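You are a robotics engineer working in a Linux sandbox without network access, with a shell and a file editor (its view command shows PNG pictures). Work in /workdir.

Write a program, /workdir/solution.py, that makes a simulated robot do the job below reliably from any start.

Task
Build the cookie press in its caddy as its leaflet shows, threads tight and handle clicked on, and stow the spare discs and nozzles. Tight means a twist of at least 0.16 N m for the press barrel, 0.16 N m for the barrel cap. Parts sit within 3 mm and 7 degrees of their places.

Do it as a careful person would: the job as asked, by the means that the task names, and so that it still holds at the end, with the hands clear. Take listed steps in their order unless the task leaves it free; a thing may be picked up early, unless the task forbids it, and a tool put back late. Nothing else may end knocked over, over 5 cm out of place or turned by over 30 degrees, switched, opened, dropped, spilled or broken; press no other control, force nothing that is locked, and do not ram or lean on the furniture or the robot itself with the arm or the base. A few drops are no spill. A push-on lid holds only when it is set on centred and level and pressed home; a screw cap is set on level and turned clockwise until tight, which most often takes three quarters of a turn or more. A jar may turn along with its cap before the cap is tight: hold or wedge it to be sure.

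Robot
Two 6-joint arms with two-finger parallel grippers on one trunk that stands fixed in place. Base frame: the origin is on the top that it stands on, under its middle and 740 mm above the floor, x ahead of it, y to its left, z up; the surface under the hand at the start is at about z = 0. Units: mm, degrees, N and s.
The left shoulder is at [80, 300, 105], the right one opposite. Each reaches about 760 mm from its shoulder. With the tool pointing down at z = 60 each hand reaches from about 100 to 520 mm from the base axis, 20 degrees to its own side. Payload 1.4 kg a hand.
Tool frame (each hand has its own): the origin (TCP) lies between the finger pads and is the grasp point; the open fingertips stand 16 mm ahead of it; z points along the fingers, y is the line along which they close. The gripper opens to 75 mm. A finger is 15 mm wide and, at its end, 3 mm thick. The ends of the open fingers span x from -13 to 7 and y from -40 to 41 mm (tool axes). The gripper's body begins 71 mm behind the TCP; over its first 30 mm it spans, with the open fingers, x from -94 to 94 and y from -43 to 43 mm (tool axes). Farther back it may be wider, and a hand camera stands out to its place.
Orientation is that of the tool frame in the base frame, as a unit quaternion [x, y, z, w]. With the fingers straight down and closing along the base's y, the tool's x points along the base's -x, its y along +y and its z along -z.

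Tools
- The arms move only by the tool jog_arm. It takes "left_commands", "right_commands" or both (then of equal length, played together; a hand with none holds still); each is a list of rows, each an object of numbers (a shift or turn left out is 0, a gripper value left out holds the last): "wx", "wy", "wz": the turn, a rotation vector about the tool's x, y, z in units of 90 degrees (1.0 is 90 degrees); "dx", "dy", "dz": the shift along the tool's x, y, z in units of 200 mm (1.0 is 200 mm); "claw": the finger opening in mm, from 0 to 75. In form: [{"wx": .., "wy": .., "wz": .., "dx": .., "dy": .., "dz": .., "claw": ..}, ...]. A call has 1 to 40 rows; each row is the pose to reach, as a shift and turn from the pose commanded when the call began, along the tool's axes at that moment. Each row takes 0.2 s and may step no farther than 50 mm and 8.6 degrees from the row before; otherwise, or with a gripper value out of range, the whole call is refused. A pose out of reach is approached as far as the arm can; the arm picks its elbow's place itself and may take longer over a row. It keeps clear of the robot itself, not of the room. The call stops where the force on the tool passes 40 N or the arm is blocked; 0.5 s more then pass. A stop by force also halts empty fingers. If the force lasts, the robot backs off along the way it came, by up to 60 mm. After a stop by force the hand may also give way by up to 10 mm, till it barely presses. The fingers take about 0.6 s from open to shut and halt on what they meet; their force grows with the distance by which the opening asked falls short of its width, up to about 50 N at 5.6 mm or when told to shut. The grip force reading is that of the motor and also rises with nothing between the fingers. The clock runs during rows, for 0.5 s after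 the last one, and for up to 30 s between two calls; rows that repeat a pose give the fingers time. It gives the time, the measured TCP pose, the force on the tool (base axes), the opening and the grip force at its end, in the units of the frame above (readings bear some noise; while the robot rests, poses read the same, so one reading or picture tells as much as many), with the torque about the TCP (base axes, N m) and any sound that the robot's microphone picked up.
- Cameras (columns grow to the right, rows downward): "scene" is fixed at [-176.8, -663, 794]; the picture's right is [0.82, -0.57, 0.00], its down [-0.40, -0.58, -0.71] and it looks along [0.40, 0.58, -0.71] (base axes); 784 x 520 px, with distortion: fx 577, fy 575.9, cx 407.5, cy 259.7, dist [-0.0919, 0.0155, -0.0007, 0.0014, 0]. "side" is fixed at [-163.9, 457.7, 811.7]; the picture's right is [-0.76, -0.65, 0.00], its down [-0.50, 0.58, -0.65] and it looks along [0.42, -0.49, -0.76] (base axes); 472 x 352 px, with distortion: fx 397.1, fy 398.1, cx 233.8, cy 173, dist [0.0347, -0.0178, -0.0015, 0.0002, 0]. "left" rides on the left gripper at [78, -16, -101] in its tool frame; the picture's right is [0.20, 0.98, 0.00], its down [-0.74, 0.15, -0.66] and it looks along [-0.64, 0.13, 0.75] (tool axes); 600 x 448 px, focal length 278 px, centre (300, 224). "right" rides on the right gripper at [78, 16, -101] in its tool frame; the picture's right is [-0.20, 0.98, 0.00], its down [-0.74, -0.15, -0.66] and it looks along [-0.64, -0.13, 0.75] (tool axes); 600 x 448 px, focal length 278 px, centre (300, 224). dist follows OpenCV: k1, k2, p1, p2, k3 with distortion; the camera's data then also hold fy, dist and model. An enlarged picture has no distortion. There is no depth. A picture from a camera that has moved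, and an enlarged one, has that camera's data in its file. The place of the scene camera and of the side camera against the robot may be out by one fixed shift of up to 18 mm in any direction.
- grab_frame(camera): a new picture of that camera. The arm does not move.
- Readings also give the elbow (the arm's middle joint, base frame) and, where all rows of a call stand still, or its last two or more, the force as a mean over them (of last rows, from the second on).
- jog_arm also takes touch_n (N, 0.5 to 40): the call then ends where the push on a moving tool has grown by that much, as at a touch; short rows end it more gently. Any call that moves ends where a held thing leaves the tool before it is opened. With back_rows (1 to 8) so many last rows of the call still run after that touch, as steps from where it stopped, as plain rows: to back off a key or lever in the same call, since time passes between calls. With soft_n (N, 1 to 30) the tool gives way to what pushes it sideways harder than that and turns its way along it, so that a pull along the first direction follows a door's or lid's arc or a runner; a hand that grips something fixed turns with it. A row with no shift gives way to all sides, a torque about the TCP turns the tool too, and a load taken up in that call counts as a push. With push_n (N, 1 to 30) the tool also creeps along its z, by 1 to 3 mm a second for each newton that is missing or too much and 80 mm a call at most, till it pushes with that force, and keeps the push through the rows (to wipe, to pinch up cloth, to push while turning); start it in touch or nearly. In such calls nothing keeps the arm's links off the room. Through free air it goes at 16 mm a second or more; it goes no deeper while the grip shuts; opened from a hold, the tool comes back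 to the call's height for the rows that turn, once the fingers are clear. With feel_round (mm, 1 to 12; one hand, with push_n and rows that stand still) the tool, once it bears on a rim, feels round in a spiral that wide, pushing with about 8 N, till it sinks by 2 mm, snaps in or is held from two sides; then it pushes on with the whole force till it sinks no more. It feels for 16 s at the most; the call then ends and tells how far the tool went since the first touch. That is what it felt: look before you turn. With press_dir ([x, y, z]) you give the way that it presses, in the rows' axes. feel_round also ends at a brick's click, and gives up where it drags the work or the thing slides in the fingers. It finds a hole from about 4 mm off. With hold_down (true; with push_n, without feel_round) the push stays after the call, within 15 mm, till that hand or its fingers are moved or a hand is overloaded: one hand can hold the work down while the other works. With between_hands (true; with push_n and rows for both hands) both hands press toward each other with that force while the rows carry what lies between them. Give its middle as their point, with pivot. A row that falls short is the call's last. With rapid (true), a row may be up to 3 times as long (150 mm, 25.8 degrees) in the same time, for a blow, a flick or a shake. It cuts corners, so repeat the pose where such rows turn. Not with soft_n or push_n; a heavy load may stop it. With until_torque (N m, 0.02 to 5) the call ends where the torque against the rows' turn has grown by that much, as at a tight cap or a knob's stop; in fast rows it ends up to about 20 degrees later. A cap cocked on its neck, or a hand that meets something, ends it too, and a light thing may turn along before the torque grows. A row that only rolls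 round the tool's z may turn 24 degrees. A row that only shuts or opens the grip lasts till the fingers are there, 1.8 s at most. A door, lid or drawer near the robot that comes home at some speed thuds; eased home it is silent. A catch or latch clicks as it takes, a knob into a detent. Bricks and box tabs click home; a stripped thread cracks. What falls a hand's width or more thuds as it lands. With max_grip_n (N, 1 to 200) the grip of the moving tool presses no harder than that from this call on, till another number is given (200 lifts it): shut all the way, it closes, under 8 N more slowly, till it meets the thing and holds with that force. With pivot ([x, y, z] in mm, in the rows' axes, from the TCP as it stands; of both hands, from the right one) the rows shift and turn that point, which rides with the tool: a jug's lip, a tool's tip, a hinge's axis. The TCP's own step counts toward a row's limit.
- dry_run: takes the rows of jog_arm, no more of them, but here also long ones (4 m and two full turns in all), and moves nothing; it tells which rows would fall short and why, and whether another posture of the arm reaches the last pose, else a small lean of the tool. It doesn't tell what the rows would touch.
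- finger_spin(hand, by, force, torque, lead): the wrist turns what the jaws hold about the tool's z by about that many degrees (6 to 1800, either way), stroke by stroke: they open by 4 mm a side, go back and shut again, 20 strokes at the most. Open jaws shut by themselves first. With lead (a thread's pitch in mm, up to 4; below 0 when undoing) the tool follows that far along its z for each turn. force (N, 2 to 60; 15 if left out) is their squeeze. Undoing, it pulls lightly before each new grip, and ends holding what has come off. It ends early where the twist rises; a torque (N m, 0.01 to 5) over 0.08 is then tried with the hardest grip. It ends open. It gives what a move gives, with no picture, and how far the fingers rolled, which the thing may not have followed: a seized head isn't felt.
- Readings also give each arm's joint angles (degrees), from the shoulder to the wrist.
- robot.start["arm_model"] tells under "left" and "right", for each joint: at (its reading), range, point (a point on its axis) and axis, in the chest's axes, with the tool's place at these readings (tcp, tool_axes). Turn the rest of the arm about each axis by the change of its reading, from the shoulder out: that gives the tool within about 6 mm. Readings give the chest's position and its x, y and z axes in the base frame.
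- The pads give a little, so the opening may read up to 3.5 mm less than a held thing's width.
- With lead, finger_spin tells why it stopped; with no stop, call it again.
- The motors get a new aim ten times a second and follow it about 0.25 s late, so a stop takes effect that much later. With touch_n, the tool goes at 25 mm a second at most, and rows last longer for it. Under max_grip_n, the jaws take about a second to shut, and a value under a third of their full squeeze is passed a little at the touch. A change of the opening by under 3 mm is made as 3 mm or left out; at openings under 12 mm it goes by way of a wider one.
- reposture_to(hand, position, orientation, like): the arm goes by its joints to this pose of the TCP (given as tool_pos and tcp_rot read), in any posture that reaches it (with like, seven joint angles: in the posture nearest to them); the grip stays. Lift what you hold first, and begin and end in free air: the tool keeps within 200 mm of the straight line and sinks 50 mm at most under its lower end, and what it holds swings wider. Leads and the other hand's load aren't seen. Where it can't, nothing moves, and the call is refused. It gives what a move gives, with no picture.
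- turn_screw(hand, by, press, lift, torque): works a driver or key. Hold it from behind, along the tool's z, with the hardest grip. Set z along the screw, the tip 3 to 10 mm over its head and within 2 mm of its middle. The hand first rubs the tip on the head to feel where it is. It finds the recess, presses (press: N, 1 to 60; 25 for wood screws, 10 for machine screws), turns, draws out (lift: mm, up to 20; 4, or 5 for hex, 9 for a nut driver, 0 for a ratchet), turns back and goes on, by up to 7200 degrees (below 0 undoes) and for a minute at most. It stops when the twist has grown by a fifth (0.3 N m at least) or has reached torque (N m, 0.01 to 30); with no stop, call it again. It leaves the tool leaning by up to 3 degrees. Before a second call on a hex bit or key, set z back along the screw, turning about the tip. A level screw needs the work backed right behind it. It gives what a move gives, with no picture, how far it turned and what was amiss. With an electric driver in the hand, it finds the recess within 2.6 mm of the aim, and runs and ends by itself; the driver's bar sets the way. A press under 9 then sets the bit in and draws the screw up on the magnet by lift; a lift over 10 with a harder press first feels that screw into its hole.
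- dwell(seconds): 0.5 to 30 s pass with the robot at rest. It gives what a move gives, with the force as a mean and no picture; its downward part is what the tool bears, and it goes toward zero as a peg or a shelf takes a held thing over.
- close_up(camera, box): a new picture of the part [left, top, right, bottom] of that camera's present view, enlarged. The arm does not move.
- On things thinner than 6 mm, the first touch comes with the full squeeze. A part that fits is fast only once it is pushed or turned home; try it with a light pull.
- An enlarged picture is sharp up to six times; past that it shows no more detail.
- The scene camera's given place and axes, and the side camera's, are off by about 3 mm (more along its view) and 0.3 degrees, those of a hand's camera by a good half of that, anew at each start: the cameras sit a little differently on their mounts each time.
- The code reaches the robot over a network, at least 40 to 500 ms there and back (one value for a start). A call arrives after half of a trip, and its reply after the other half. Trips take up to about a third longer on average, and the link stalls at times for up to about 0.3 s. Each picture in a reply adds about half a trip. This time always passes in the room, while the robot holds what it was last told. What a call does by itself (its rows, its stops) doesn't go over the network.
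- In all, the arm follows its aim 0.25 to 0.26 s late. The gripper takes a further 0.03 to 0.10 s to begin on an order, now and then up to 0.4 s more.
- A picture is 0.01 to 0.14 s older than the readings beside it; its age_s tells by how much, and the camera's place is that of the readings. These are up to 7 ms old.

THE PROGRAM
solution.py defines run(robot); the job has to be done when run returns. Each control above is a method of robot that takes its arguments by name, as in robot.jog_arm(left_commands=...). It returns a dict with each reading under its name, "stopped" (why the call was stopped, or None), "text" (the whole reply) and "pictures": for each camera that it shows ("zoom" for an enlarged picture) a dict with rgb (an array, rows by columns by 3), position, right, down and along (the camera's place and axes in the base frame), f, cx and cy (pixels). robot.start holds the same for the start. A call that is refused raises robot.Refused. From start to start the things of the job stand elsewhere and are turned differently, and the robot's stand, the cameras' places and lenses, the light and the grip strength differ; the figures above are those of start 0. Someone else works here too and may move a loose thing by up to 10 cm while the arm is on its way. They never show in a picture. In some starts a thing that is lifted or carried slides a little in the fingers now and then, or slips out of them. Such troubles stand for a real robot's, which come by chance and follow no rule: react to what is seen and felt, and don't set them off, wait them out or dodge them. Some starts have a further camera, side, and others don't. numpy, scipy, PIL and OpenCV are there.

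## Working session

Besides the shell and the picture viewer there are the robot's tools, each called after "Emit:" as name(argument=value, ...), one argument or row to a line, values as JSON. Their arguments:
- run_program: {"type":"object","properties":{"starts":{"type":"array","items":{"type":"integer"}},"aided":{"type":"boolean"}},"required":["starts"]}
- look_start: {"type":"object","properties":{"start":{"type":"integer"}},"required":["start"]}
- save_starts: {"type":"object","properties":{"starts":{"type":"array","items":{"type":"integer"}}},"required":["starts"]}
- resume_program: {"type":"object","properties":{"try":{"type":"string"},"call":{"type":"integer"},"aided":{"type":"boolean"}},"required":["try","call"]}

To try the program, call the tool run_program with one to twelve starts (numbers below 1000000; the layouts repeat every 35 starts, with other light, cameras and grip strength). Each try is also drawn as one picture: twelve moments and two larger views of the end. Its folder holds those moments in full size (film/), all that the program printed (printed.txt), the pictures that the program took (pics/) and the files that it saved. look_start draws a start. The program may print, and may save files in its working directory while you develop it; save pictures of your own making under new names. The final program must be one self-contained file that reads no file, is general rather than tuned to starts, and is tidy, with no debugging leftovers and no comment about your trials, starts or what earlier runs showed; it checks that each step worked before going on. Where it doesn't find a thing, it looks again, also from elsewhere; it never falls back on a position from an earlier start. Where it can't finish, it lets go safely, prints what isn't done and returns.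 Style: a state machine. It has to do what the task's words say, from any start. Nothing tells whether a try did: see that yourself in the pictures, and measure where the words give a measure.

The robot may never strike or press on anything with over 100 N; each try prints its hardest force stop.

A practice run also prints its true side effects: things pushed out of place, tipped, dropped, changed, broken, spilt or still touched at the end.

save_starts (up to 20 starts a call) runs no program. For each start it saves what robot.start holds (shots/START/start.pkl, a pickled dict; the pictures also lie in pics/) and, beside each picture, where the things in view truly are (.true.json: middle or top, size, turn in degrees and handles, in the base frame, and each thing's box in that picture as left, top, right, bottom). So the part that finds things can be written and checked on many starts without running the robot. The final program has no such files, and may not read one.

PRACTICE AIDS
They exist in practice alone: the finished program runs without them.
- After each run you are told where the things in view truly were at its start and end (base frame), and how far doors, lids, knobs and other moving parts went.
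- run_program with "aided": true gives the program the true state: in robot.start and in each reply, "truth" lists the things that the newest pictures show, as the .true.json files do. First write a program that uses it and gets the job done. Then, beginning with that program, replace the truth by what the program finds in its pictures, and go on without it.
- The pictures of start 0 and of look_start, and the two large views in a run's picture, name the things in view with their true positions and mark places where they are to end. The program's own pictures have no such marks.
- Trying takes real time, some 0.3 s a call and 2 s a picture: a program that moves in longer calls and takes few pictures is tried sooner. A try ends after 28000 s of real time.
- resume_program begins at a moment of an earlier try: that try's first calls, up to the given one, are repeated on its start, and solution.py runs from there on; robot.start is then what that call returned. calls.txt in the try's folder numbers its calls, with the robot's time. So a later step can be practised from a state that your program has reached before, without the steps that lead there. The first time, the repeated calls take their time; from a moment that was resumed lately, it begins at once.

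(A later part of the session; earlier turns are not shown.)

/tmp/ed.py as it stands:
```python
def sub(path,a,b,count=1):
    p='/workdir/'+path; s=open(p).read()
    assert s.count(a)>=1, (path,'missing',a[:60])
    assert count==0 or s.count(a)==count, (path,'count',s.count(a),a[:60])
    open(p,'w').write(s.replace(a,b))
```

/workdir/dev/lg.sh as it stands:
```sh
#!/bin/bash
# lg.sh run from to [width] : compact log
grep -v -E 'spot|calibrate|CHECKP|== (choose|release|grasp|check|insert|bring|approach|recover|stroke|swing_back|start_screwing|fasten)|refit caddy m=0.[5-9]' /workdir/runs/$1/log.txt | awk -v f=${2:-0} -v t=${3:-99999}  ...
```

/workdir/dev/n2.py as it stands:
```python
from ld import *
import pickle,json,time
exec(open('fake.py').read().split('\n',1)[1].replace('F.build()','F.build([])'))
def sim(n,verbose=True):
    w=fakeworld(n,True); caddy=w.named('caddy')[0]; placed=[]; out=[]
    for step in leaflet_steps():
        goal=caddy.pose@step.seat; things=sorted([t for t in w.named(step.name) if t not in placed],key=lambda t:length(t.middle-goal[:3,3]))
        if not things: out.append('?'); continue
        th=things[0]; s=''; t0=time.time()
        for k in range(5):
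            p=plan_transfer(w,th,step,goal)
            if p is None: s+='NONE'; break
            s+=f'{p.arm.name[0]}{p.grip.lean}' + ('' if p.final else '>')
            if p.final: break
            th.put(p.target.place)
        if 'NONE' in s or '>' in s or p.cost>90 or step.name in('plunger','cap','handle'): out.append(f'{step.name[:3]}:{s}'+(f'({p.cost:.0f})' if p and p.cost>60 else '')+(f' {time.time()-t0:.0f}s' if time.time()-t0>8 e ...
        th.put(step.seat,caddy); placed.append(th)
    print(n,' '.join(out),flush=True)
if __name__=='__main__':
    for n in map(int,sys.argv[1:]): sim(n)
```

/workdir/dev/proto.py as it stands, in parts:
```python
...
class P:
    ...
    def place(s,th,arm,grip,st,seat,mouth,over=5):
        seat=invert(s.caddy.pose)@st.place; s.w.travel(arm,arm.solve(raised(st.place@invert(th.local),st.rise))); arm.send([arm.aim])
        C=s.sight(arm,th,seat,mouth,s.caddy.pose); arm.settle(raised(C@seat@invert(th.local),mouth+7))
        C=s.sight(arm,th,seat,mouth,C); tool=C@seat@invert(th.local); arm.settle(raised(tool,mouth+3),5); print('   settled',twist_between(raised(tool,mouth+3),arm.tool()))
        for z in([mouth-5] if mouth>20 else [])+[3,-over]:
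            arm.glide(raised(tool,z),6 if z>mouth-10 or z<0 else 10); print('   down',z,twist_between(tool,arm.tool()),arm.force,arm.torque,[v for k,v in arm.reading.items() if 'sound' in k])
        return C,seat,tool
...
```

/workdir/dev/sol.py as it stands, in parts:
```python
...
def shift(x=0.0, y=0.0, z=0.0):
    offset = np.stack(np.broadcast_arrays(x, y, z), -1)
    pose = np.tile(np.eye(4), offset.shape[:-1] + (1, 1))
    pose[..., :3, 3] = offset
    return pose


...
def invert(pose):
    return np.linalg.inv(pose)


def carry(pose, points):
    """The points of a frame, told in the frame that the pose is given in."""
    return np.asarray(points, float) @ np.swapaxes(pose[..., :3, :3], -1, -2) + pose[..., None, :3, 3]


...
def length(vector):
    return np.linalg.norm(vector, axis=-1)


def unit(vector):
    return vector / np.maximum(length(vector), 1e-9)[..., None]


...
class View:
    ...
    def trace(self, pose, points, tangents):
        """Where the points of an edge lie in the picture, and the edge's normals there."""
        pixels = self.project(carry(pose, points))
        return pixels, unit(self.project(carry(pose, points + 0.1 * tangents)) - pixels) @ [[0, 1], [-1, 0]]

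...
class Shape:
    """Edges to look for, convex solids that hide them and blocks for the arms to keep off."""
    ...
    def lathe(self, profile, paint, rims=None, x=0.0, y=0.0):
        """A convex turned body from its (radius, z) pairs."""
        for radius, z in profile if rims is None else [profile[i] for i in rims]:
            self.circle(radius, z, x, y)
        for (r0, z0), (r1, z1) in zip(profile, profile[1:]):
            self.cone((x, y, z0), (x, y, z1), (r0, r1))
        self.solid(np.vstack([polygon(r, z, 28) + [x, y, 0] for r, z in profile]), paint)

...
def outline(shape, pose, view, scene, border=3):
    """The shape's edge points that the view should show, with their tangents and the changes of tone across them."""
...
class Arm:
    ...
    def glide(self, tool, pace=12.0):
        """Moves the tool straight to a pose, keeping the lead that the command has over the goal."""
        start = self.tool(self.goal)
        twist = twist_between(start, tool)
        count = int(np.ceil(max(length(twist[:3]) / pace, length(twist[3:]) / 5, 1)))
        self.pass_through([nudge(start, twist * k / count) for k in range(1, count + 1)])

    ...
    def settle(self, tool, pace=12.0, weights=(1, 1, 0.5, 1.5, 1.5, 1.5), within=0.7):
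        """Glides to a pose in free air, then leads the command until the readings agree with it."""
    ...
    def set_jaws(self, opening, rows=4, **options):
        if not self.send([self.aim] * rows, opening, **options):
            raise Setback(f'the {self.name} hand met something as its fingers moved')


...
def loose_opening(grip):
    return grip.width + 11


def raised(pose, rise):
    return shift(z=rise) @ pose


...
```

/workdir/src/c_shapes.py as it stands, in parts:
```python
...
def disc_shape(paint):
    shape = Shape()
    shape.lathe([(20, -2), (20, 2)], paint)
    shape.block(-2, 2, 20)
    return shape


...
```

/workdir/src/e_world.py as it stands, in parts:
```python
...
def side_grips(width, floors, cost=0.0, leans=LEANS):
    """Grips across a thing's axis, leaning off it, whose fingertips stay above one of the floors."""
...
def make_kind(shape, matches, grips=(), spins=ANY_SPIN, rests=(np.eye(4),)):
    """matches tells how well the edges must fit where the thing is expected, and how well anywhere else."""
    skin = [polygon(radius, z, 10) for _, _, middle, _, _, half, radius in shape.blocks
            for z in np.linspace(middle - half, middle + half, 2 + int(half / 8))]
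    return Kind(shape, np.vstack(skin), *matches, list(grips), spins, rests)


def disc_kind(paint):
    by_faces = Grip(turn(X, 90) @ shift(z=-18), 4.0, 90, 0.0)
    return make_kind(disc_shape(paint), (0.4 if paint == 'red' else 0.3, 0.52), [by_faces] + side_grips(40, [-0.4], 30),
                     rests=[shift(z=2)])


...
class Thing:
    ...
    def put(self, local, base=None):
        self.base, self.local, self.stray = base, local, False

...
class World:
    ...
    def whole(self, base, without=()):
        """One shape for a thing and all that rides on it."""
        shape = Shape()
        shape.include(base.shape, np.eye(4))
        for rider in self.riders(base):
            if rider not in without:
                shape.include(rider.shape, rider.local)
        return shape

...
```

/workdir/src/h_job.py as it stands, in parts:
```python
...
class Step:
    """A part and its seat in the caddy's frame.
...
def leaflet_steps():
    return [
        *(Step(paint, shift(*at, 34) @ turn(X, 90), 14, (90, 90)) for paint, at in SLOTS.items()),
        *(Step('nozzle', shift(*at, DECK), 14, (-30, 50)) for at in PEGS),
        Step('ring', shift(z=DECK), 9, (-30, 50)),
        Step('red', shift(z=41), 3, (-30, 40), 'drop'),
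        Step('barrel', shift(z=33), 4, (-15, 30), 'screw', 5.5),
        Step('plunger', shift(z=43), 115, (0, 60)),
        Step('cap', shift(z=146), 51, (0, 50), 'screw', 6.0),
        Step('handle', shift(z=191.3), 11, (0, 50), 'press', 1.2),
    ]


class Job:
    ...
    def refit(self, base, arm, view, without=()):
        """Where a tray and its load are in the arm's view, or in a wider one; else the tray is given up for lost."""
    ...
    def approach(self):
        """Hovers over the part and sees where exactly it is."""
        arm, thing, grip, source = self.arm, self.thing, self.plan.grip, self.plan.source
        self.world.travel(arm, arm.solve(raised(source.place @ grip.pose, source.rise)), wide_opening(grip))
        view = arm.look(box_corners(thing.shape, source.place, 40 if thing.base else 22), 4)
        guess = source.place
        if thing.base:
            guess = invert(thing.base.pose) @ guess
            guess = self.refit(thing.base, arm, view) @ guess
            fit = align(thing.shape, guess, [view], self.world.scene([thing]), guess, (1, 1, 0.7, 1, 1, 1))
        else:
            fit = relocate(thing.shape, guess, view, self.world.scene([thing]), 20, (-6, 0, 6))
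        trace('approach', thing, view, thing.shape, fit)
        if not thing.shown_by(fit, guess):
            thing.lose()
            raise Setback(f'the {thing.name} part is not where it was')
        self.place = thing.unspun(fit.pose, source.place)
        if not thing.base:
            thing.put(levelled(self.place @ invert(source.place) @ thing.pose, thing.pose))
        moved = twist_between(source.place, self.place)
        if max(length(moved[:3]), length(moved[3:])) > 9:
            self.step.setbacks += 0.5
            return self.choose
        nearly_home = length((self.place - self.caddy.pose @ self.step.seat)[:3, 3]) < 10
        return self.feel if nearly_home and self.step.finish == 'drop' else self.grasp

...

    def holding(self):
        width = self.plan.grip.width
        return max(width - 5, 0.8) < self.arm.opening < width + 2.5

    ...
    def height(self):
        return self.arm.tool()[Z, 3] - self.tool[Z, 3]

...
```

```bash
cd /workdir; cat /tmp/ed.py; python - <<'E'
exec(open('/tmp/ed.py').read())
sub('src/c_shapes.py','''    shape = Shape()
    shape.lathe([(20, -2), (20, 2)], paint)
''','''    """The red disc is seen lying flat, where the bevel of its rim takes a little off its outline."""
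    shape, bevel = Shape(), 0.3 if paint == 'red' else 0.0
    shape.lathe([(20 - bevel, bevel - 2), (20 - bevel, 2 - bevel)], paint)
''')
sub('src/e_world.py','''    return make_kind(disc_shape(paint), (0.4 if paint == 'red' else 0.3, 0.52), [by_faces] + side_grips(40, [-0.4], 30),
                     rests=[shift(z=2)])''','''    return make_kind(disc_shape(paint), (0.4 if paint == 'red' else 0.3, 0.52),
                     [by_faces] + side_grips(40, [-3.5, -0.8], 30), rests=[shift(z=2)])''')
sub('src/h_job.py',"Step('red', shift(z=41), 3, (-30, 40), 'drop'),","Step('red', shift(z=41), 5, (-30, 40), 'drop'),")
sub('src/h_job.py','''            guess = invert(thing.base.pose) @ guess
            guess = self.refit(thing.base, arm, view) @ guess
''','''            guess = invert(thing.base.pose) @ guess
            self.site = self.refit(thing.base, arm, view)
            guess = self.site @ guess
''')
s=open('src/h_job.py').read()
a=s.index("        nearly_home = length("); b=s.index("    def holding(self):")
s=s[:a]+'''        on_ring = thing.base is self.caddy and self.step.finish == 'drop'
        return self.push_home if on_ring else self.grasp

    def push_home(self):
        """Feels for the top of a disc that lies askew on the ring, then pushes it into its recess by the rim."""
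        arm, seat = self.arm, self.site @ self.step.seat
        tool, off = self.place @ self.plan.grip.pose, (self.place - seat)[:3, 3]
        self.tool = shift(*self.place[:3, 3] + [0, 0, 2] - carry(tool, [[0, 0, 16]])[0]) @ tool
        arm.set_jaws(0)
        arm.settle(raised(self.tool, 10))
        arm.glide(raised(self.tool, -5), 5)
        trace('down', self, 'felt')
        level, outward = raised(self.tool, max(self.height() - 1.3, -off[Z])), unit(off * [1, 1, 0])
        tip = np.abs(outward @ tool[:3, :2]) @ [6.8, 1.8]
        start, end = (shift(*outward * (radius + tip)) @ level for radius in (25, 16.5 - off @ outward))
        arm.glide(raised(level, 9))
        arm.glide(raised(start, 9))
        arm.settle(start, 5, weights=(0.4, 0.4, 1.5, 0.5, 0.5, 0.5))
        trace('down', self, 'start')
        arm.glide(end, 1.5)
        trace('down', self, 'end')
        arm.glide(raised(start, 9), 5)
        arm.glide(raised(self.tool, self.plan.source.rise))
        arm.set_jaws(loose_opening(self.plan.grip))
        self.thing.put(self.step.seat, self.caddy)
        return self.check

'''+s[b:]
open('src/h_job.py','w').write(s)
E
cat dev/rs.py dev/until.py dev/mk.sh dev/ck.py; cat dev/resume.txt dev/until.txt; dev/lg.sh 036_start31 200 700 150 | head -150
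```

```text
def sub(path,a,b,count=1):
    p='/workdir/'+path; s=open(p).read()
    assert s.count(a)>=1, (path,'missing',a[:60])
    assert count==0 or s.count(a)==count, (path,'count',s.count(a),a[:60])
    open(p,'w').write(s.replace(a,b))

import glob as _g
RESUME=open('/workdir/dev/resume.txt').read().strip()
_ls=load_state
def load_state(path,robot):
    job=_ls(path,robot)
    for s,n in zip(job.steps,leaflet_steps()):
        for k,v in vars(n).items():
            if k not in vars(s) or k in('mouth','leans','lift','play'): setattr(s,k,v)
    for t in job.world.things:
        for k,v in vars(Thing(t.name)).items(): t.__dict__.setdefault(k,v)
    job.world.__dict__.setdefault('daring',0.0)
    for a in job.arms: a.__dict__.setdefault('troubles',[]); a.sounds=''
    return job

def UNTIL(job):
    last=open('/workdir/dev/until.txt').read().strip()
    names=[s.name for s in job.steps]; job.steps=job.steps[:len(names)-names[::-1].index(last)]
#!/bin/bash
# mk.sh [extra dev files] -> solution.py ; always refreshes dev/sol.py (library only)
cd /workdir; cat src/*.py > dev/sol.py
cat dev/sol.py > solution.py; for f in "$@"; do cat dev/$f >> solution.py; done
import pickle, io, glob
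class Counting:
    def __init__(s,robot,n=0): s._r=robot; s.n=n; s.start=robot.start; s.Refused=robot.Refused; s.last=None
    def __getattr__(s,k):
        f=getattr(s._r,k)
        def g(**kw):
            s.n+=1; s.last=f(**kw)
            if 'zoom' in (s.last.get('pictures') or {}): s.zoom=s.last['pictures']['zoom']; s.truth=s.last.get('truth')
            return s.last
        return g
def _ids():
    d={id(k):('kind',n) for n,k in KINDS.items()}; d.update({id(k.shape):('shape',n) for n,k in KINDS.items()}); return d
def save_state(obj,robot,tag):
    ids=_ids()
    class Pk(pickle.Pickler):
        def persistent_id(s,o):
            if isinstance(o,Counting): return ('robot',0)
            if isinstance(o,type) and globals().get(o.__name__) is o and o.__module__==Arm.__module__: return ('cls',o.__name__)
            if isinstance(o,np.ndarray) and o.dtype==np.float32 and o.ndim==2 and o.shape[1]==3 and len(o)>100000: return ('places',0)
            return ids.get(id(o))
    import gzip
    with gzip.open(f'ck_{robot.n}_{tag}.pkl','wb',compresslevel=1) as f: Pk(f).dump(obj)
    print('CHECKPOINT',tag,'call',robot.n)
def load_state(path,robot):
    class Un(pickle.Unpickler):
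        def persistent_load(s,p):
            if p[0]=='places': return Furniture().places
            return robot if p[0]=='robot' else globals()[p[1]] if p[0]=='cls' else KINDS[p[1]] if p[0]=='kind' else KINDS[p[1]].shape
    import gzip
    path=glob.glob(path)[0]
    if robot is not None: robot.n=int(path.split('ck_')[1].split('_')[0])
    return Un(gzip.open(path,'rb')).load()
/workdir/runs/032_start15/ck_447_choose_red.pkl
red
204 down 4.0 [0.1 0 5 0.1 0 0.2] [0 -0.5 0.6] 
205 down -5.0 [0 0.3 -0.3 0.1 -0.1 0.3] [1.3 1.6 4.9] 
209 [63] check nozzle m=0.61 off [0.1 0.2 0.9 -0.1 0.1 0 ] err [-0.3 0.5 0.9] tilt 0 incaddy [66.2 24.5 34 ]
209 plan nozzle right lean 0 final 12 from [59.5 152.5 0 ]
211 [64] approach nozzle m=0.74 moved [-5 0.4 -2.2] err [-4.4 1.5 -2.2] tilt 0 incaddy [-141.9 -211.8 20 ]
213 !! the right arm was stopped
213 !! short: row 2 (row 2: the arm would meet the robot's body; short by 5.0 mm and 0.0 degrees)
215 plan nozzle left lean 0 final 30 from [54.4 152.9 0 ]
218 [65] approach nozzle m=0.09 moved [-14.7 -18.2 0 ] err [23.5 -55.4 0 ] tilt 0 incaddy [-173.5 -259.7 20 ]
218 !! the nozzle part is not where it was
219 == seek nozzle
254 plan nozzle right lean 30 final 33 from [54.4 152.9 0 ]
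257 [69] approach nozzle m=0.82 moved [-39.5 40 -3.5] err [-1.2 2.8 -3.5] tilt 0 incaddy [-173.5 -259.7 20 ]
257 == review nozzle
260 [70] approach nozzle m=0.84 moved [8.8 -4.3 -0.3] err [7 -4.4 -0.3] tilt 0 incaddy [-428.5 45.8 20 ]
262 !! there is no way to take the nozzle part to its place
262 plan nozzle left lean 0 final 18 from [253.3 409.5 0 ]
264 [71] approach nozzle m=0.75 moved [6 0.7 1.1] err [4.5 0.8 1.1] tilt 0 incaddy [-427.1 -58 20 ]
269 grasp 21.0 [0.3 0.3 -0.3 0.2 0.1 0.1]
272 [73] in hand nozzle m=0.65 moved [-0.4 -0.5 1.2 -0.3 0 0 ] err [-1.2 -0.2 -0.4] tilt 2 incaddy [68.1 -17.7 89 ]
283 down 4.0 [-0.2 -0.6 6.6 -0.1 0 -0.2] [-0.5 -1.3 0 ] 
284 down -5.0 [0 -0.6 0.2 -0.3 -0.2 -0.2] [-0.1 -0.6 2.3] 
288 [76] check nozzle m=0.61 off [0.4 0 0 0.5 -0.6 0 ] err [-0.7 0.6 0 ] tilt 0 incaddy [66.6 -20.9 34 ]
288 plan nozzle left lean 20 final 22 from [364.8 390.3 0 ]
290 [77] approach nozzle m=0.76 moved [-1.3 1.9 2 ] err [8.5 -6.2 2 ] tilt 0 incaddy [-428.5 45.8 20 ]
300 grasp 20.7 [0.1 -0.1 -0.7 0 0.1 -0.1]
303 [79] in hand nozzle m=0.82 moved [0.4 0.1 0.8 0.9 0.4 0 ] err [-0.4 -1.5 -1.3] tilt 1 incaddy [108 29.3 90 ]
313 down 4.0 [0.3 -1 7.4 -0.4 -0.1 -0.1] [-0.1 0.3 0.4] 
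314 down -5.0 [0.7 -1.6 0 -0.4 -0.1 -0.1] [1.3 -0.9 2.1] 
318 [82] check nozzle m=0.79 off [-0.1 0.2 0.3 -0.2 -0.6 0 ] err [-0.4 0.1 0.3] tilt 0 incaddy [113.8 24.1 34 ]
318 == review nozzle
320 [83] approach nozzle m=0.81 moved [4.7 0.1 -0.5] err [8.6 2.9 -0.5] tilt 0 incaddy [-173.5 -259.7 20 ]
324 !! there is no way to take the nozzle part to its place
324 == review nozzle
326 [84] approach nozzle m=0.75 moved [2.1 2.1 0 ] err [10.8 5 0 ] tilt 0 incaddy [-173.5 -259.7 20 ]
335 !! there is no way to take the nozzle part to its place
335 == review nozzle
338 [85] approach nozzle m=0.77 moved [-4.3 -1.8 -0.4] err [6.6 3.4 -0.4] tilt 0 incaddy [-173.5 -259.7 20 ]
344 !! there is no way to take the nozzle part to its place
344 plan nozzle left lean -30 final 67 from [17.5 193.3 0 ]
346 [86] approach nozzle m=0.82 moved [1.4 0.9 0.2] err [8 4.4 0.2] tilt 0 incaddy [-173.5 -259.7 20 ]
347 !! the left arm was stopped
347 !! short: row 1 (row 1: the arm would meet the robot's body; short by 4.0 mm and 0.0 degrees)
349 == review nozzle
352 [87] approach nozzle m=0.79 moved [0.3 -1.1 0.4] err [8.3 3 0.4] tilt 0 incaddy [-173.5 -259.7 20 ]
355 !! there is no way to take the nozzle part to its place
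355 plan nozzle left lean -15 final 55 from [19.2 193.1 0 ]
358 [88] approach nozzle m=0.66 moved [1 1.9 1 ] err [9.3 5 1 ] tilt 0 incaddy [-173.5 -259.7 20 ]
359 !! the left arm was stopped
359 !! short: row 1 (row 1: the arm would meet the robot's body; short by 9.0 mm and 0.0 degrees)
361 plan nozzle right lean 40 final 51 from [20.3 194.9 0 ]
364 [89] approach nozzle m=0.59 moved [-7.1 -5.9 -2.1] err [2.3 -0.8 -2.1] tilt 0 incaddy [-173.5 -259.7 20 ]
364 plan nozzle left lean 0 final 56 from [13.1 189.1 0 ]
364 !! the right arm has no free way
364 plan nozzle left lean 0 final 56 from [13.1 189.1 0 ]
364 !! the right arm has no free way
364 plan nozzle left lean 0 final 56 from [13.1 189.1 0 ]
366 !! the left arm was stopped on its way
366 !! short: row 29 (row 29: the arm would meet the robot's body; short by 3.0 mm and 2.0 degrees)
368 plan nozzle left lean -30 final 64 from [13.1 189.1 0 ]
370 [90] approach nozzle m=0.79 moved [5.9 4.2 -0.9] err [7.9 3.3 -0.9] tilt 0 incaddy [-173.5 -259.7 20 ]
371 !! the left arm was stopped
371 !! short: row 2 (row 2: the arm would meet the robot's body; short by 6.0 mm and 0.0 degrees)
373 plan nozzle right lean 40 final 58 from [19.1 193.3 0 ]
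374 !! the right arm has no free way
374 plan nozzle left lean -30 final 88 from [19.1 193.3 0 ]
376 [91] approach nozzle m=0.75 moved [-0.4 0.5 0.2] err [7.8 4.1 0.2] tilt 0 incaddy [-173.5 -259.7 20 ]
377 !! the left arm was stopped
377 !! short: row 1 (row 1: the arm would meet the robot's body; short by 6.0 mm and 0.0 degrees)
379 plan ring right lean 0 final 13 from [389.4 -131.3 0 ]
382 [92] approach ring m=0.65 moved [-3.1 -2.1 -1.4] err [3.5 -1.7 -1.4] tilt 0 incaddy [88 156.8 14 ]
393 grasp 51.0 [1.1 0.7 -0.8 0.2 0 0 ]
396 [94] in hand ring m=0.48 moved [0.1 -0.1 0 0 -0.2 -0.1] err [-0.1 0.2 -1.5] tilt 0 incaddy [3.7 -4.5 62 ]
396 [95] slid ring m=0.48 moved [0.2 -0.1 0 0.1 -0.3 0 ] err [-0.1 0.3 -1.6] tilt 0 incaddy [3.7 -4.5 62 ]
403 down -5.0 [0 0.2 -0.2 0 -0.1 0 ] [0.6 0.6 4.3] 
407 [98] check ring m=0.56 off [-0.6 -0.2 1.1 -0.3 0.5 -0.3] err [-0.5 -0.2 1.1] tilt 0 incaddy [0 0 28]
407 plan red left lean 0 final 44 from [271.1 291.9 18 ]
410 [99] refit drainer m=0.63 moved [0.3 -0.2 -0.6 0 -1.6 -0.2] 
410 [100] approach red m=0.65 moved [-1.1 -0.1 -1 ] err [6.3 -1.3 -1 ] tilt 0 incaddy [-313.9 -30 18 ]
416 grasp 38.4 [0.2 -0.3 -0.3 -0.1 0 0.1]
419 [102] in hand red m=0.69 moved [0.3 0.5 1.1 0.3 0.3 0 ] err [-0.4 -0.6 -2.8] tilt 1 incaddy [-3.7 4.5 69 ]
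427 down -5.0 [-0.8 -0.1 4.1 0 -0.1 -0.1] [3.6 -4.1 7.5] 
435 [105] check red m=0.78 off [-0.1 0.5 -0.4 -0.4 -0.9 0 ] err [-0.1 0.5 -0.4] tilt 0 incaddy [0 0 41]
435 plan barrel right lean 90 stop [370.6 -107 27.5] 198 from [312.2 -280.1 27.5]
438 [106] approach barrel m=0.74 moved [0 -1.5 -0.2] err [-1.7 -1.8 -1 ] tilt 93 incaddy [253 168.8 25 ]
447 grasp 42.3 [-0.3 -0.2 -0.8 0 0.2 0 ]
450 [107] in hand barrel m=0.78 moved [0 -0.2 0.5 0.2 0 -0.1] err [-1.5 0.4 0 ] tilt 93 incaddy [130.2 151.6 75 ]
450 == set_down barrel
460 plan barrel right lean 50 stop [375 -134.3 0 ] 117 from [370.6 -107 27.5]
462 [108] approach barrel m=0.79 moved [-1.8 -2.1 0.7] err [-0.9 -2.5 -0.2] tilt 93 incaddy [126.3 150 25 ]
470 grasp 42.0 [-0.4 -0.2 -1.1 0.3 -0.2 0 ]
473 [109] in hand barrel m=0.73 moved [0.4 0.5 -0.2 0.4 -0.1 0 ] err [0.2 -0.5 1.5] tilt 1 incaddy [94.2 141.5 131 ]
473 == set_down barrel
484 plan barrel right lean 20 final 25 from [375 -134.3 0 ]
486 [110] approach barrel m=0.69 moved [3.4 1.7 -2.6] err [1.3 -0.5 -3.1] tilt 0 incaddy [89.3 147.9 63 ]
491 grasp 41.7 [0.1 -0.1 -0.2 0 -0.3 0.1]
494 [112] in hand barrel m=0.71 moved [-0.3 -0.8 0.8 -1.2 0.7 0 ] err [0.4 2 -1.1] tilt 1 incaddy [4 0.6 170 ]
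505 down 0.5 [0 -0.7 4.5 0.1 -0.1 0 ] [0.4 0.9 3.9] 
507 stroke [0 -99 0] z 2.2 Tz 0.06 
513 stroke [100 -99 99] z 3.9 Tz 0.06 
519 stroke [100 -99 298] z 2.3 Tz -0.01 
525 stroke [100 -99 498] z 1.3 Tz 0.1 
530 stroke [100 73 696] z 2.0 Tz 0.06 d pose is now the measured one 
536 stroke [100 99 724] z 1.8 Tz 0.03 d pose is now the measured one 
542 [115] check barrel m=0.70 off [0.3 1.7 -2.7 -1 0.2 0.5] err [0.6 2.8 -2.3] tilt 0 incaddy [0 0 95]
542 plan plunger right lean 40 final 32 from [317.6 -444.3 0 ]
544 [116] approach plunger m=0.80 moved [-1 -2.1 2 ] err [-5 -3.7 2 ] tilt 0 incaddy [404.8 137.7 80 ]
550 grasp 8.7 [0.3 0.3 0.6 -0.2 -0.1 0 ]
552 == witness plunger
557 [119] in hand plunger m=0.82 moved [0.9 -2 2.4 0.1 0 0 ] err [0.1 0 1 ] tilt 0 incaddy [4.8 1.7 258 ]
562 down 105.0 [-0.1 0.1 105.1 0.2 0 -0.1] [1.1 0.7 1.4] 
563 down 92.0 [-0.2 -0.7 92 0.2 0 -0.1] [1.2 0.5 0.5] 
564 down 79.0 [-0.4 -0.2 79 0.2 0 -0.1] [0.2 0.2 1.3] 
565 down 66.0 [-0.3 -0.7 66.7 0.3 -0.2 -0.2] [0.9 0.1 0.7] 
566 down 53.0 [-0.5 -0.5 53.5 0.3 -0.1 -0.1] [0.4 1.2 0.8] 
567 down 40.0 [-0.6 -0.5 40.6 0.3 -0.1 -0.1] [0.8 0.5 0.3] 
568 down 27.0 [-0.1 -0.7 27.2 0.3 -0.2 -0.2] [0.5 0.1 -0.2] 
569 down 14.0 [-0.2 -1 14.3 0.3 -0.2 -0.2] [0.2 0 0.4] 
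570 down 1.0 [0 -0.9 2.7 0.5 -0.4 -0.2] [0.8 1.6 0.3] 
571 down -5.0 [-1 -1.6 2.3 0.8 -0.6 -0.1] [0.9 0.1 4.4] 
576 [121] check plunger m=0.74 off [-0.2 0.2 2 0.5 -0.3 0 ] err [-0.6 -1.4 2 ] tilt 0 incaddy [-1 -0.1 123 ]
576 plan cap left lean 30 final 32 from [394.6 100 0 ]
579 [122] approach cap m=0.79 moved [-3 -5.6 1.7] err [2.7 -6.4 1.7] tilt 0 incaddy [-140.9 125.6 9 ]
586 grasp 51.6 [0.3 0.6 -0.5 0.1 0 0 ]
589 [124] in hand cap m=0.78 moved [0.6 -0.7 0.6 -0.2 0.1 0 ] err [-0.3 -0.5 -0.6] tilt 0 incaddy [-6.6 4.1 233 ]
595 down 47.0 [0.6 0.5 46.8 0.1 0.1 -0.1] [1.4 -0.4 0.1] 
596 down 34.0 [0.6 -0.2 33.5 0.1 0.1 -0.1] [0.8 -0.8 0.1] 
597 down 21.0 [0.7 -0.2 21 0.1 0.1 -0.1] [0.6 -0.4 0.4] 
598 down 8.0 [0.5 -0.7 8.5 -0.1 0.1 0 ] [1.5 -1.7 0.4] 
599 down 1.0 [0.1 -0.6 6.9 -0.5 -0.2 0 ] [0.4 0 4.1] 
601 stroke [0 -69 0] z 6.0 Tz 0.04 
606 stroke [65 -70 69] z 2.6 Tz 0.07 
611 stroke [65 -69 203] z 2.2 Tz 0.02 
616 stroke [65 -70 338] z 0.1 Tz 0.07 
621 stroke [65 -69 472] z -0.8 Tz 0.07 
626 stroke [65 -50 607] z -1.1 Tz 0.0 d pose is now the measured one 
632 stroke [65 65 721] z 1.7 Tz 0.01 d pose is now the measured one 
638 [127] check cap m=0.80 off [0 -0.2 0.2 0.1 -0.3 0 ] err [-0.1 -0.2 0.2] tilt 0 incaddy [0 0 155]
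638 plan handle right lean 30 final 30 from [238.8 -269.2 0 ]
641 [128] approach handle m=0.63 moved [1.4 -1.4 1.4] err [0.9 -1.3 0.9] tilt 0 incaddy [244.7 33.4 14 ]
647 grasp 34.2 [0.8 -0.4 0.2 -0.2 -0.1 -0.3]
650 [130] in hand handle m=0.45 moved [0.6 0.2 0.1 0.9 -0.8 0 ] err [0.2 2.4 -2 ] tilt 0 incaddy [7.1 0 238 ]
650 [131] slid handle m=0.47 moved [0.7 0.3 0.1 1.1 -0.9 0 ] err [0.3 2.4 -2.1] tilt 0 incaddy [7.1 0 238 ]
658 down 2.1999999999999993 [0.5 0 2.8 0.4 -0.1 0.1] [0 0.4 1.5] 
659 down -3.8 [0.7 1 -0.5 1.1 -0.6 0.1] [0.3 -0.4 2.1] 
659 == press handle
660 down 6 [0.6 0.2 -1.8 0.5 -0.2 0.2] [-0.7 -0.5 4.9] 
661 down 9 [0.3 0.4 -2.3 0.3 -0.2 0.2] [0.5 -0.5 9.1] 
662 down 12 [-0.2 -0.1 -3.1 -0.2 0.1 0.3] [-0.2 -0.3 10.3] 
663 down 15 [-0.3 -0.8 -3.6 -0.4 0 0.2] [0.7 0.2 15.5] 
```

```bash
cd /workdir; grep -l dry_run dev/*.py | head; cat dev/n9.py; grep -h "short:" runs/03*/log.txt | cut -c1-140 | sed 's/^[0-9]* //' | sed 's/row [0-9]*//g; s/short by.*//' | sort | uniq -c; grep -c "short:" runs/03*/log.txt | grep -v ":0"
```

```text
dev/selfc.py
dev/x1.py
from n2 import *
w=fakeworld(7,True); caddy=w.named('caddy')[0]
step=[s for s in leaflet_steps() if s.name=='nozzle'][0]; goal=caddy.pose@step.seat
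th=min(w.named('nozzle'),key=lambda t:t.middle[0])
th.put(shift(-3,253)); arm=w.arms[0]
for d in (0,12):
  w.daring=d
  for g in th.kind.grips:
    places=likenesses(th,th.pose); tools=places@g.pose
    ang=arm.solve(raised(tools[:,None],np.array([0,12,26,40.])[None]))
    room=joint_room(ang).min(1); ok=np.flatnonzero(room>0)
    if not len(ok): print(d,g.lean,'none'); continue
    gap=w.clearance(arm,ang[ok].reshape(-1,6),46,w.obstacles([th])+[(th.shape,th.pose)]).reshape(-1,4).min(1)
    b=gap.argmax(); print(d,g.lean,len(ok),'best gap',gap[b].round(1),'room',room[ok[b]].round(1),ang[ok[b],0], 'ptp',np.ptp(ang[ok[b]],axis=0).max().round())
      8 !! short:  (: the arm would meet the robot's body; 
runs/031_start12/log.txt:1
runs/036_start31/log.txt:6
runs/036_start32/log.txt:1
```

```bash
cd /workdir; cat src/g_sight.py
```

```text
# ---------------------------------------------------------------- looking about

RESTING = (12, 12, 1.5, 0.5, 0.5, 10)
UNCALIBRATED = (15, 15, 15, 4, 4, 5)
PEERING = 12.0


def relocate(shape, pose, view, scene, reach=20.0, turns=(0,), leeway=RESTING):
    """Fits a thing that should rest about at that pose."""
    middle, count = carry(pose, [shape.middle])[0], 1 if shape.reach > 90 else 4
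    starts = [found for angle in turns for found in slide(shape, swung(pose, middle, angle), view, scene, reach, count)]
    fits = []
    for best in peaks(np.array([score for score, _ in starts]), np.array([start[:3, 3] for _, start in starts]), 2, count):
        start = starts[best][1]
        ray = carry(start, [shape.middle])[0] - view.eye
        if ray[Z] < -0.3 * length(ray):
            start = shift(*ray * (pose[Z, 3] - start[Z, 3]) / ray[Z]) @ start
        fits.append(align(shape, start, [view], scene, raised(start, pose[Z, 3] - start[Z, 3]), leeway))
    return max(fits, key=lambda fit: fit.match)


def slid_fit(shape, pose, pads, views, scene, leeway):
    """The best fit of a held thing that may have swung round the pads and slid between them."""
    def pinched(tried):
        return shape.distance(carry(invert(tried), [pads[:3, 3]]))[0] < 5

    def shown(tried):
        return len(outline(shape, tried, views[0], scene)[0])

    poses = [pads @ turn(Y, angle) @ invert(pads) @ pose @ shift(z=along)
             for angle, along in grid(np.arange(-84, 85, 6), np.arange(-72, 73, 12))]
    enough = 0.45 * shown(pose)
    starts = [slide(shape, tried, views[0], scene, 10)[0] for tried in poses if pinched(tried) and shown(tried) > enough]
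    fits = [Fit(pose, 0.0, None)]
    for _, start in sorted(starts, key=lambda found: -found[0])[:5]:
        prior = shift(*-pads[:3, Y] * ((start - pose)[:3, 3] @ pads[:3, Y])) @ start
        fits.append(align(shape, start, views, scene, prior, np.maximum(leeway, (8, 0, 8, 0, 8, 0)), pads[:3, :3]))
    return max(fits, key=lambda fit: fit.match * pinched(fit.pose))


def levelled(seen, rest):
    """The rest pose, moved over the table to where the thing is seen."""
    spin = (seen[:3, :3] @ rest[:3, :3].T)[:2, :2]
    pose = turn(Z, np.degrees(np.arctan2(spin[1, 0] - spin[0, 1], np.trace(spin)))) @ rest
    pose[:2, 3] = seen[:2, 3]
    return pose


def aslant(sights, axis):
    """1 for sights at 45 degrees to the axis; 0 for those along it or across it."""
    return np.abs(np.sin(2 * np.radians(angle_between(sights, axis))))


class Lookout:
    """Postures from which an arm's camera can look at the table."""

    def __init__(self, world, arm):
        self.world, self.arm, self.visited = world, arm, []
        angles = world.random.uniform([-115, -45, 45, 35, 40, -100], [115, 50, 140, 83, 140, 100], (14000, 6))
        tools = chain(arm.side, angles)[:, 5]
        self.angles = angles[(tools[:, Z, 3] > 110) & (tools[:, Z, 3] < 400) & (tools[:, Z, Z] < -0.35)]
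        self.view = Overview(arm.picture, arm.lens, [(fingers_shape(PEERING), np.eye(4))], np.zeros((0, 3)), np.zeros(0))

    def sharpness(self, points, angles=None):
        """For each posture and point: 0 if the point is out of sight, and nearer 1 the better it is seen."""
        angles = self.angles if angles is None else angles
        if len(angles) > 200:
            return np.vstack([self.sharpness(points, some) for some in np.array_split(angles, len(angles) // 150)])
        tools = self.arm.tool(angles)
        pixels = self.view.project(carry(invert(tools), points))
        sight = points - (tools @ self.arm.lens)[:, None, :3, 3]
        steep = -sight[..., Z] / length(sight)
        shown = self.view.holds(pixels, 25) & self.view.shows(pixels)
        return (shown * np.clip(2.5 * steep - 0.4, 0, 1) * np.minimum(300 / length(sight), 1)).astype(np.float32)

    def novelty(self):
        """Nearer 1 the more a posture differs from those visited lately."""
        visited = np.reshape(self.visited[-8:], (-1, 6))
        return length((self.angles[:, None] - visited) * [1, 1, 1, 1, 1, 0.5]).min(1, initial=70) / 70

    def go(self, merit):
        """Moves to the best posture that can be reached; tells whether there was one."""
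        arm, world = self.arm, self.world
        merit = merit - 1e-4 * merit.max() * length((self.angles - arm.angles) * World.JOINT_LEVERS)
        for batch in np.array_split(np.argsort(-merit), len(merit) // 200)[:15]:
            batch = batch[merit[batch] > 0]
            if not len(batch):
                break
            for best in batch[world.clearance(arm, self.angles[batch], 75, world.obstacles()) > 12][:3]:
                try:
                    world.travel(arm, self.angles[best], None if arm.load else PEERING)
                except NoWay:
                    continue
                self.visited.append(self.angles[best])
                return True
        return False

    def sights(self, points, angles):
        return unit((self.arm.tool(angles) @ self.arm.lens)[..., :3, 3] - points.mean(0))

    def faces(self, points, axis):
        """Whether the camera has a good view of the points already, aslant to the axis."""
        angles = self.arm.angles[None]
        return self.sharpness(points, angles).mean() > 0.3 and aslant(self.sights(points, angles), axis)[0] > 0.45

    def face(self, points, axes=()):
        """Moves to a new view of the points, aslant to the axes and past an arm that holds something."""
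        merit, sights = self.sharpness(points).mean(1) * self.novelty(), self.sights(points, self.angles)
        for axis in axes:
            merit *= 0.1 + aslant(sights, axis)
        for other in self.world.arms:
            if other.load and other is not self.arm:
                balls = other.body(other.links(other.angles), other.opening) - points.mean(0)
                beside = np.sqrt(np.maximum(length(balls) ** 2 - np.maximum(sights @ balls.T, 0) ** 2, 0))
                merit *= np.clip((beside - other.spheres[:, 4])[:, other.spheres[:, 4] > 10].min(1) / 25, 0.02, 1)
        return self.go(merit)


class Survey:
    """Looks over the table with the hands' cameras, to find things and to chart what else stands there."""

    PLACES = grid(np.arange(-20, 660, 35.0), np.arange(-900, 720, 35.0), [0.0])

    def __init__(self, world):
        self.world, self.views, self.stand = world, [], [(stand_shape(), np.eye(4))]
        self.lookouts = {arm: Lookout(world, arm) for arm in world.arms}

    def overview(self, arm):
        picture, pose = arm.photo()
        balls, radii = [], []
        for other in self.world.arms:
            big = (other.spheres[:, 4] > 10) & ((other.spheres[:, 0] < 5) | (other is not arm))
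            balls.append(other.body(other.links(other.angles), other.opening)[big])
            radii.append(other.spheres[big, 4] + 5)
        hand = [arm.fingers()] + [(thing.shape, thing.pose) for thing in self.world.riders(arm)]
        return Overview(picture, pose, hand, np.vstack(balls), np.concatenate(radii))

    def tour(self, places, interest, stops):
        """Goes to the lookouts that show most of the places of interest, and yields each arm and its view."""
        prospects = {arm: np.minimum(lookout.sharpness(places), 0.6) for arm, lookout in self.lookouts.items()}
        seen = np.zeros(len(places))
        for _ in range(stops):
            gains = {arm: np.maximum(prospect - seen, 0) @ interest * np.minimum(2 * self.lookouts[arm].novelty(), 1)
                     for arm, prospect in prospects.items()}
            able = (arm for arm in sorted(gains, key=lambda arm: -gains[arm].max())
                    if gains[arm].max() > 0.012 * interest.sum() and self.lookouts[arm].go(gains[arm]))
            arm = next(able, None)
            if arm is None:
                return
            view = self.overview(arm)
            yield arm, view
            sharp = self.lookouts[arm].sharpness(places, arm.angles[None])[0]
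            seen = np.maximum(seen, sharp * view.shows(view.project(places)))

    def nearness(self, points, reach, places=PLACES):
        return np.exp(-(length(places[:, None, :2] - np.array(points)[:, :2]).min(1) / reach) ** 2)

    def search(self, wanted, interest, stops, leeway=RESTING):
        for arm, view in self.tour(self.PLACES, interest, stops):
            self.views.append(view)
            for name in dict.fromkeys(thing.name for thing in wanted if not thing.known):
                self.spot(arm, view, [thing for thing in wanted if thing.name == name and not thing.known], leeway)
            view.slopes.clear()
            if all(thing.known for thing in wanted):
                return

    def spot(self, arm, view, missing, leeway):
        """Looks closely at the likeliest places for missing things of one kind."""
        world, kind, shape = self.world, missing[0].kind, self.world.whole(missing[0])
        view.explain(world.shapes() + self.stand)
        pitch = np.clip(np.median(shape.high - shape.low) / 10, 3, 10)
        table = grid(np.arange(-50, 660, pitch), np.arange(-950, 750, pitch), [0.0])
        table[:, Z] = world.ground(table)
        near_solid, candidates = grown(view.solid, 3), []
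        for rest in kind.rests:
            middles = table + [0, 0, carry(rest, [shape.middle])[0, Z]]
            pixels = view.project(middles)
            spots = table[view.shows(pixels) & view.pick(near_solid, pixels) & (length(middles - view.eye) < 620)]
            period = 360 / len(kind.spins) if rest is kind.rests[0] else 360
            scores, poses = view.sweep(shape, rest, spots, np.arange(0, period, np.clip(800 / shape.reach, 6, 20)))
            candidates += [(scores[best], poses[best], period) for best in peaks(scores, spots, 0.5 * shape.reach + 15, 5)
                           if scores[best] > np.interp(shape.reach, [30, 100], [0.25, 0.13])]
        for score, guess, period in sorted(candidates, key=lambda found: -found[0])[:len(missing) + 1]:
            middle = carry(guess, [shape.middle])[0]
            if not missing or any(length(thing.middle - middle) < 28 for thing in world.things if thing.standing):
                continue
            close = arm.look(box_corners(shape, guess, 15 + 0.15 * shape.reach), 4)
            fit = max((relocate(shape, swung(guess, middle, angle), close, world.scene(), 10 + 0.1 * shape.reach,
                                (-5, 0, 5) if period > 15 else (0,), leeway) for angle in np.arange(0, period, 180)), key=lambda fit: fit.match)
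            trace('spot', missing[0], close, shape, fit, score=score)
            if fit.match > kind.sure_match:
                missing.pop().put(levelled(fit.pose, guess))

    def chart(self, near=(), stops=0):
        """Brings the furniture up to date, and looks again at what is in doubt near some points."""
        world = self.world
        for view in self.views:
            view.explain(world.shapes() + self.stand)
            world.furniture.carve(view)
        self.views = []
        world.furniture.build([(thing.shape, thing.pose) for thing in world.things if thing.standing])
        if stops:
            doubts = world.furniture.doubts()
            doubts = doubts[np.argsort(-self.nearness(near, 110, doubts))[:2400:3]]
            self.views = [view for _, view in self.tour(doubts, self.nearness(near, 110, doubts), stops)]
            self.chart()


class Calibration:
    """A Kalman filter over both arms' errors and the caddy's place, fed with views of the caddy."""

    def __init__(self, arms, caddy):
        self.arms, self.caddy = arms, caddy
        self.spread = np.diag(np.r_[ERROR_SPREAD, ERROR_SPREAD, 20, 20, 5] ** 2)

    def forget_caddy(self):
        self.spread[-3:] = self.spread[:, -3:] = 0
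        self.spread[-3:, -3:] = np.diag([60, 60, 20]) ** 2

    def update(self, arm, view, fit):
        in_camera = invert(view.pose) @ fit.pose
        size = len(ERROR_GUESS)
        first = size * self.arms.index(arm)
        used = np.r_[first:first + size, -3:0]

        def caddy_pose(step):
            return nudge(self.caddy.pose, np.r_[step[-3:-1], 0, 0, 0, step[-1]])

        def miss(step):
            return twist_between(caddy_pose(step), arm.tool(errors=arm.errors + step[first:first + size]) @ arm.lens @ in_camera)

        step = np.zeros(len(self.spread))
        for _ in range(2):
            now, slopes = miss(step), np.zeros((6, len(step)))
            slopes[:, used] = np.transpose([(miss(step + 0.01 * way) - now) * 100 for way in np.eye(len(step))[used]])
            by_joints = slopes[:, first:first + 6] * [0.1, 0.04, 0.04, 0.08, 0.1, 0.1]
            noise = 4 * fit.spread + by_joints @ by_joints.T + np.diag([0.3, 0.3, 0.3, 0.05, 0.05, 0.05]) ** 2
            weight = invert(slopes @ self.spread @ slopes.T + noise)
            surprise = slopes @ step - now
            gain = self.spread @ slopes.T @ weight
            step = gain @ surprise
        if surprise @ weight @ surprise > 40:
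            return False
        self.spread = self.spread - gain @ slopes @ self.spread
        self.caddy.put(caddy_pose(step))
        for other, change in zip(self.arms, step[:-3].reshape(2, -1)):
            other.errors = other.errors + change
        return True
```

```bash
cd /workdir; cat dev/selfc.py; grep -n -B3 -A6 "dry_run" dev/x1.py | head -40; grep -B8 -A3 "short:" runs/031_start12/log.txt runs/036_start32/log.txt | cut -c1-170; grep -h "dry\|would" runs/00*/printed.txt | cut -c1-400 | sort | uniq -c | sort -rn | head -8
```

```text
import pickle
def trace(*a,**k): pass
def run(robot):
    job=Job(robot); out=[]; rng=np.random.default_rng(1)
    job.wake()
    for arm in job.arms:
        arm.errors[:]=0
        for opening in (22,46,75):
            arm.set_jaws(opening); n=0
            while n<(230 if arm.side>0 else 60):
                r,a=rng.uniform(60,190),rng.uniform(-170,170)
                x,y=60+r*np.cos(np.radians(a)),arm.side*300+r*np.sin(np.radians(a))
                if rng.random()<0.12: x,y=rng.uniform(-60,130),arm.side*rng.uniform(40,160)
                tool=shift(x,y,0)@turn(Z,rng.uniform(0,360))@turn(X,rng.uniform(0,1)**2*55)@turn(Z,rng.uniform(0,360))@turn(Y,180)
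                path=unchain(arm.side,raised(tool,np.arange(140,0,-5.0)))
                good=joint_room(path)>1
                if not good[:20].all() or np.ptp(path[:20],axis=0).max()>70: continue
                path=path[:np.argmin(np.r_[good,False])]
                s=arm.body(chain(arm.side,path[0]),opening); T_=arm.spheres; hand=T_[:,0]>=4; trunk=T_[:,0]<=1
                if (length(s[hand,None]-s[None,trunk])-T_[hand,4,None]-T_[trunk,4]).min()<0: continue
                mid=np.r_[path[0,0],REST[1:]]
                full=np.vstack([np.linspace(arm.aim,mid,5)[1:],np.linspace(mid,path[0],8)[1:],path[1:]])
                steps=invert(chain(arm.side,arm.aim)[5])@chain(arm.side,full)[:,5]
                rows=[dict(zip(('dx','dy','dz','wx','wy','wz'),(twist_between(np.eye(4),st)/np.repeat([200,90],3)).tolist())) for st in steps]
                try: r=robot.dry_run(**{arm.name+'_commands':rows})
                except robot.Refused as e: print(e); continue
                out.append((arm.side,opening,full,r['text'])); n+=1
    pickle.dump(out,open('self.pkl','wb'))
    for o in out[:6]: print(o[-1][:300])
15-        q=rng.uniform([-60,-50,90,-20,40,-115],[60,70,174,87,140,115]); T=chain(s,q)[-1]
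16-        if not(15<T[2,3]<320) or T[2,2]>-0.4 or np.hypot(T[0,3]-60,T[1,3]+300)>230: continue
17-        if np.abs(unchain(s,T)-q).max()>1: continue
18:        r=robot.dry_run(right_commands=rowsof(P0,[T])); n+=1; log.append((q,r['text']))
19-    for t in log[:6]: print(t)
20-    K=[]
21-    for (x,y,p,roll,lean) in[(300,-560,0,0,0),(360,-460,20,40,10),(180,-590,10,-50,-15)]:
22-        az=heading(np.array([x-60,y+300])); T=lambda z:shift(x,y,z)@turn(Z,az)@turn(Y,180-p)@turn(X,lean)@turn(Z,roll)
23-        rep(robot,h,T(120)); robot.jog_arm(right_commands=rowsof(T(120),[T(z) for z in(120,120,120,90,60,40,40)],0)); z0=40
24-        for z in(30,24,18,12,6,0,-6,0,6,12,18,24,30):
runs/031_start12/log.txt-446    [107] check plunger m=0.63 off [-0.7 -0.2 -3.2 -0.5  0.4  0. ] err [-0.2  0.5 -3.2] tilt 0 incaddy [  0.  -0. 123.]
runs/031_start12/log.txt-446 == choose plunger t=None real=1650
runs/031_start12/log.txt-446 !! CHECKPOINT choose_plunger call 446
runs/031_start12/log.txt-446 == approach cap t=None real=1651
runs/031_start12/log.txt-446    plan cap left lean 30 final 35 from [  92.2 -166.6    0. ]
runs/031_start12/log.txt-449    [108] approach cap m=0.78 moved [-0.2  0.1 -1.6] err [ 1.7 -1.9 -1.6] tilt 0 incaddy [ 196.7 -214.     9. ]
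runs/031_start12/log.txt-449 == grasp cap t=None real=1672
runs/031_start12/log.txt-458 !! Setback: the left arm was stopped
runs/031_start12/log.txt:458 !! short: row 1 (row 1: the arm would meet the robot's body; short by 7.0 mm and 0.0 degrees)
runs/031_start12/log.txt-458 == recover cap t=953.4 real=1687
runs/031_start12/log.txt-460 == choose cap t=956.5 real=1691
runs/031_start12/log.txt-460 !! CHECKPOINT choose_cap call 460
--
runs/036_start32/log.txt-196    [53] check purple m=0.76 off [ 1.5  0.8 -1.2  0.2  1.5  0.9] err [ 1.1 -0.7 -1.2] tilt 92 incaddy [-65.5 -19.8  34. ]
runs/036_start32/log.txt-196 == choose purple t=None real=606
runs/036_start32/log.txt-196 !! CHECKPOINT choose_purple call 196
runs/036_start32/log.txt-196 == approach nozzle t=None real=607
runs/036_start32/log.txt-196    plan nozzle right lean 0 final 13 from [136.9 153.9   0. ]
runs/036_start32/log.txt-199    [54] approach nozzle m=0.72 moved [-5.  -3.7 -0.7] err [-2.4 -0.7 -0.7] tilt 0 incaddy [-304.4 -169.2   20. ]
runs/036_start32/log.txt-199 == grasp nozzle t=None real=620
runs/036_start32/log.txt-206 !! Setback: the right arm was stopped
runs/036_start32/log.txt:206 !! short: row 1 (row 1: the arm would meet the robot's body; short by 6.0 mm and 0.0 degrees)
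runs/036_start32/log.txt-206 == recover nozzle t=416.9 real=629
runs/036_start32/log.txt-208 == choose nozzle t=419.5 real=631
runs/036_start32/log.txt-208 !! CHECKPOINT choose_nozzle call 208grep: runs/00*/printed.txt: No such file or directory
```

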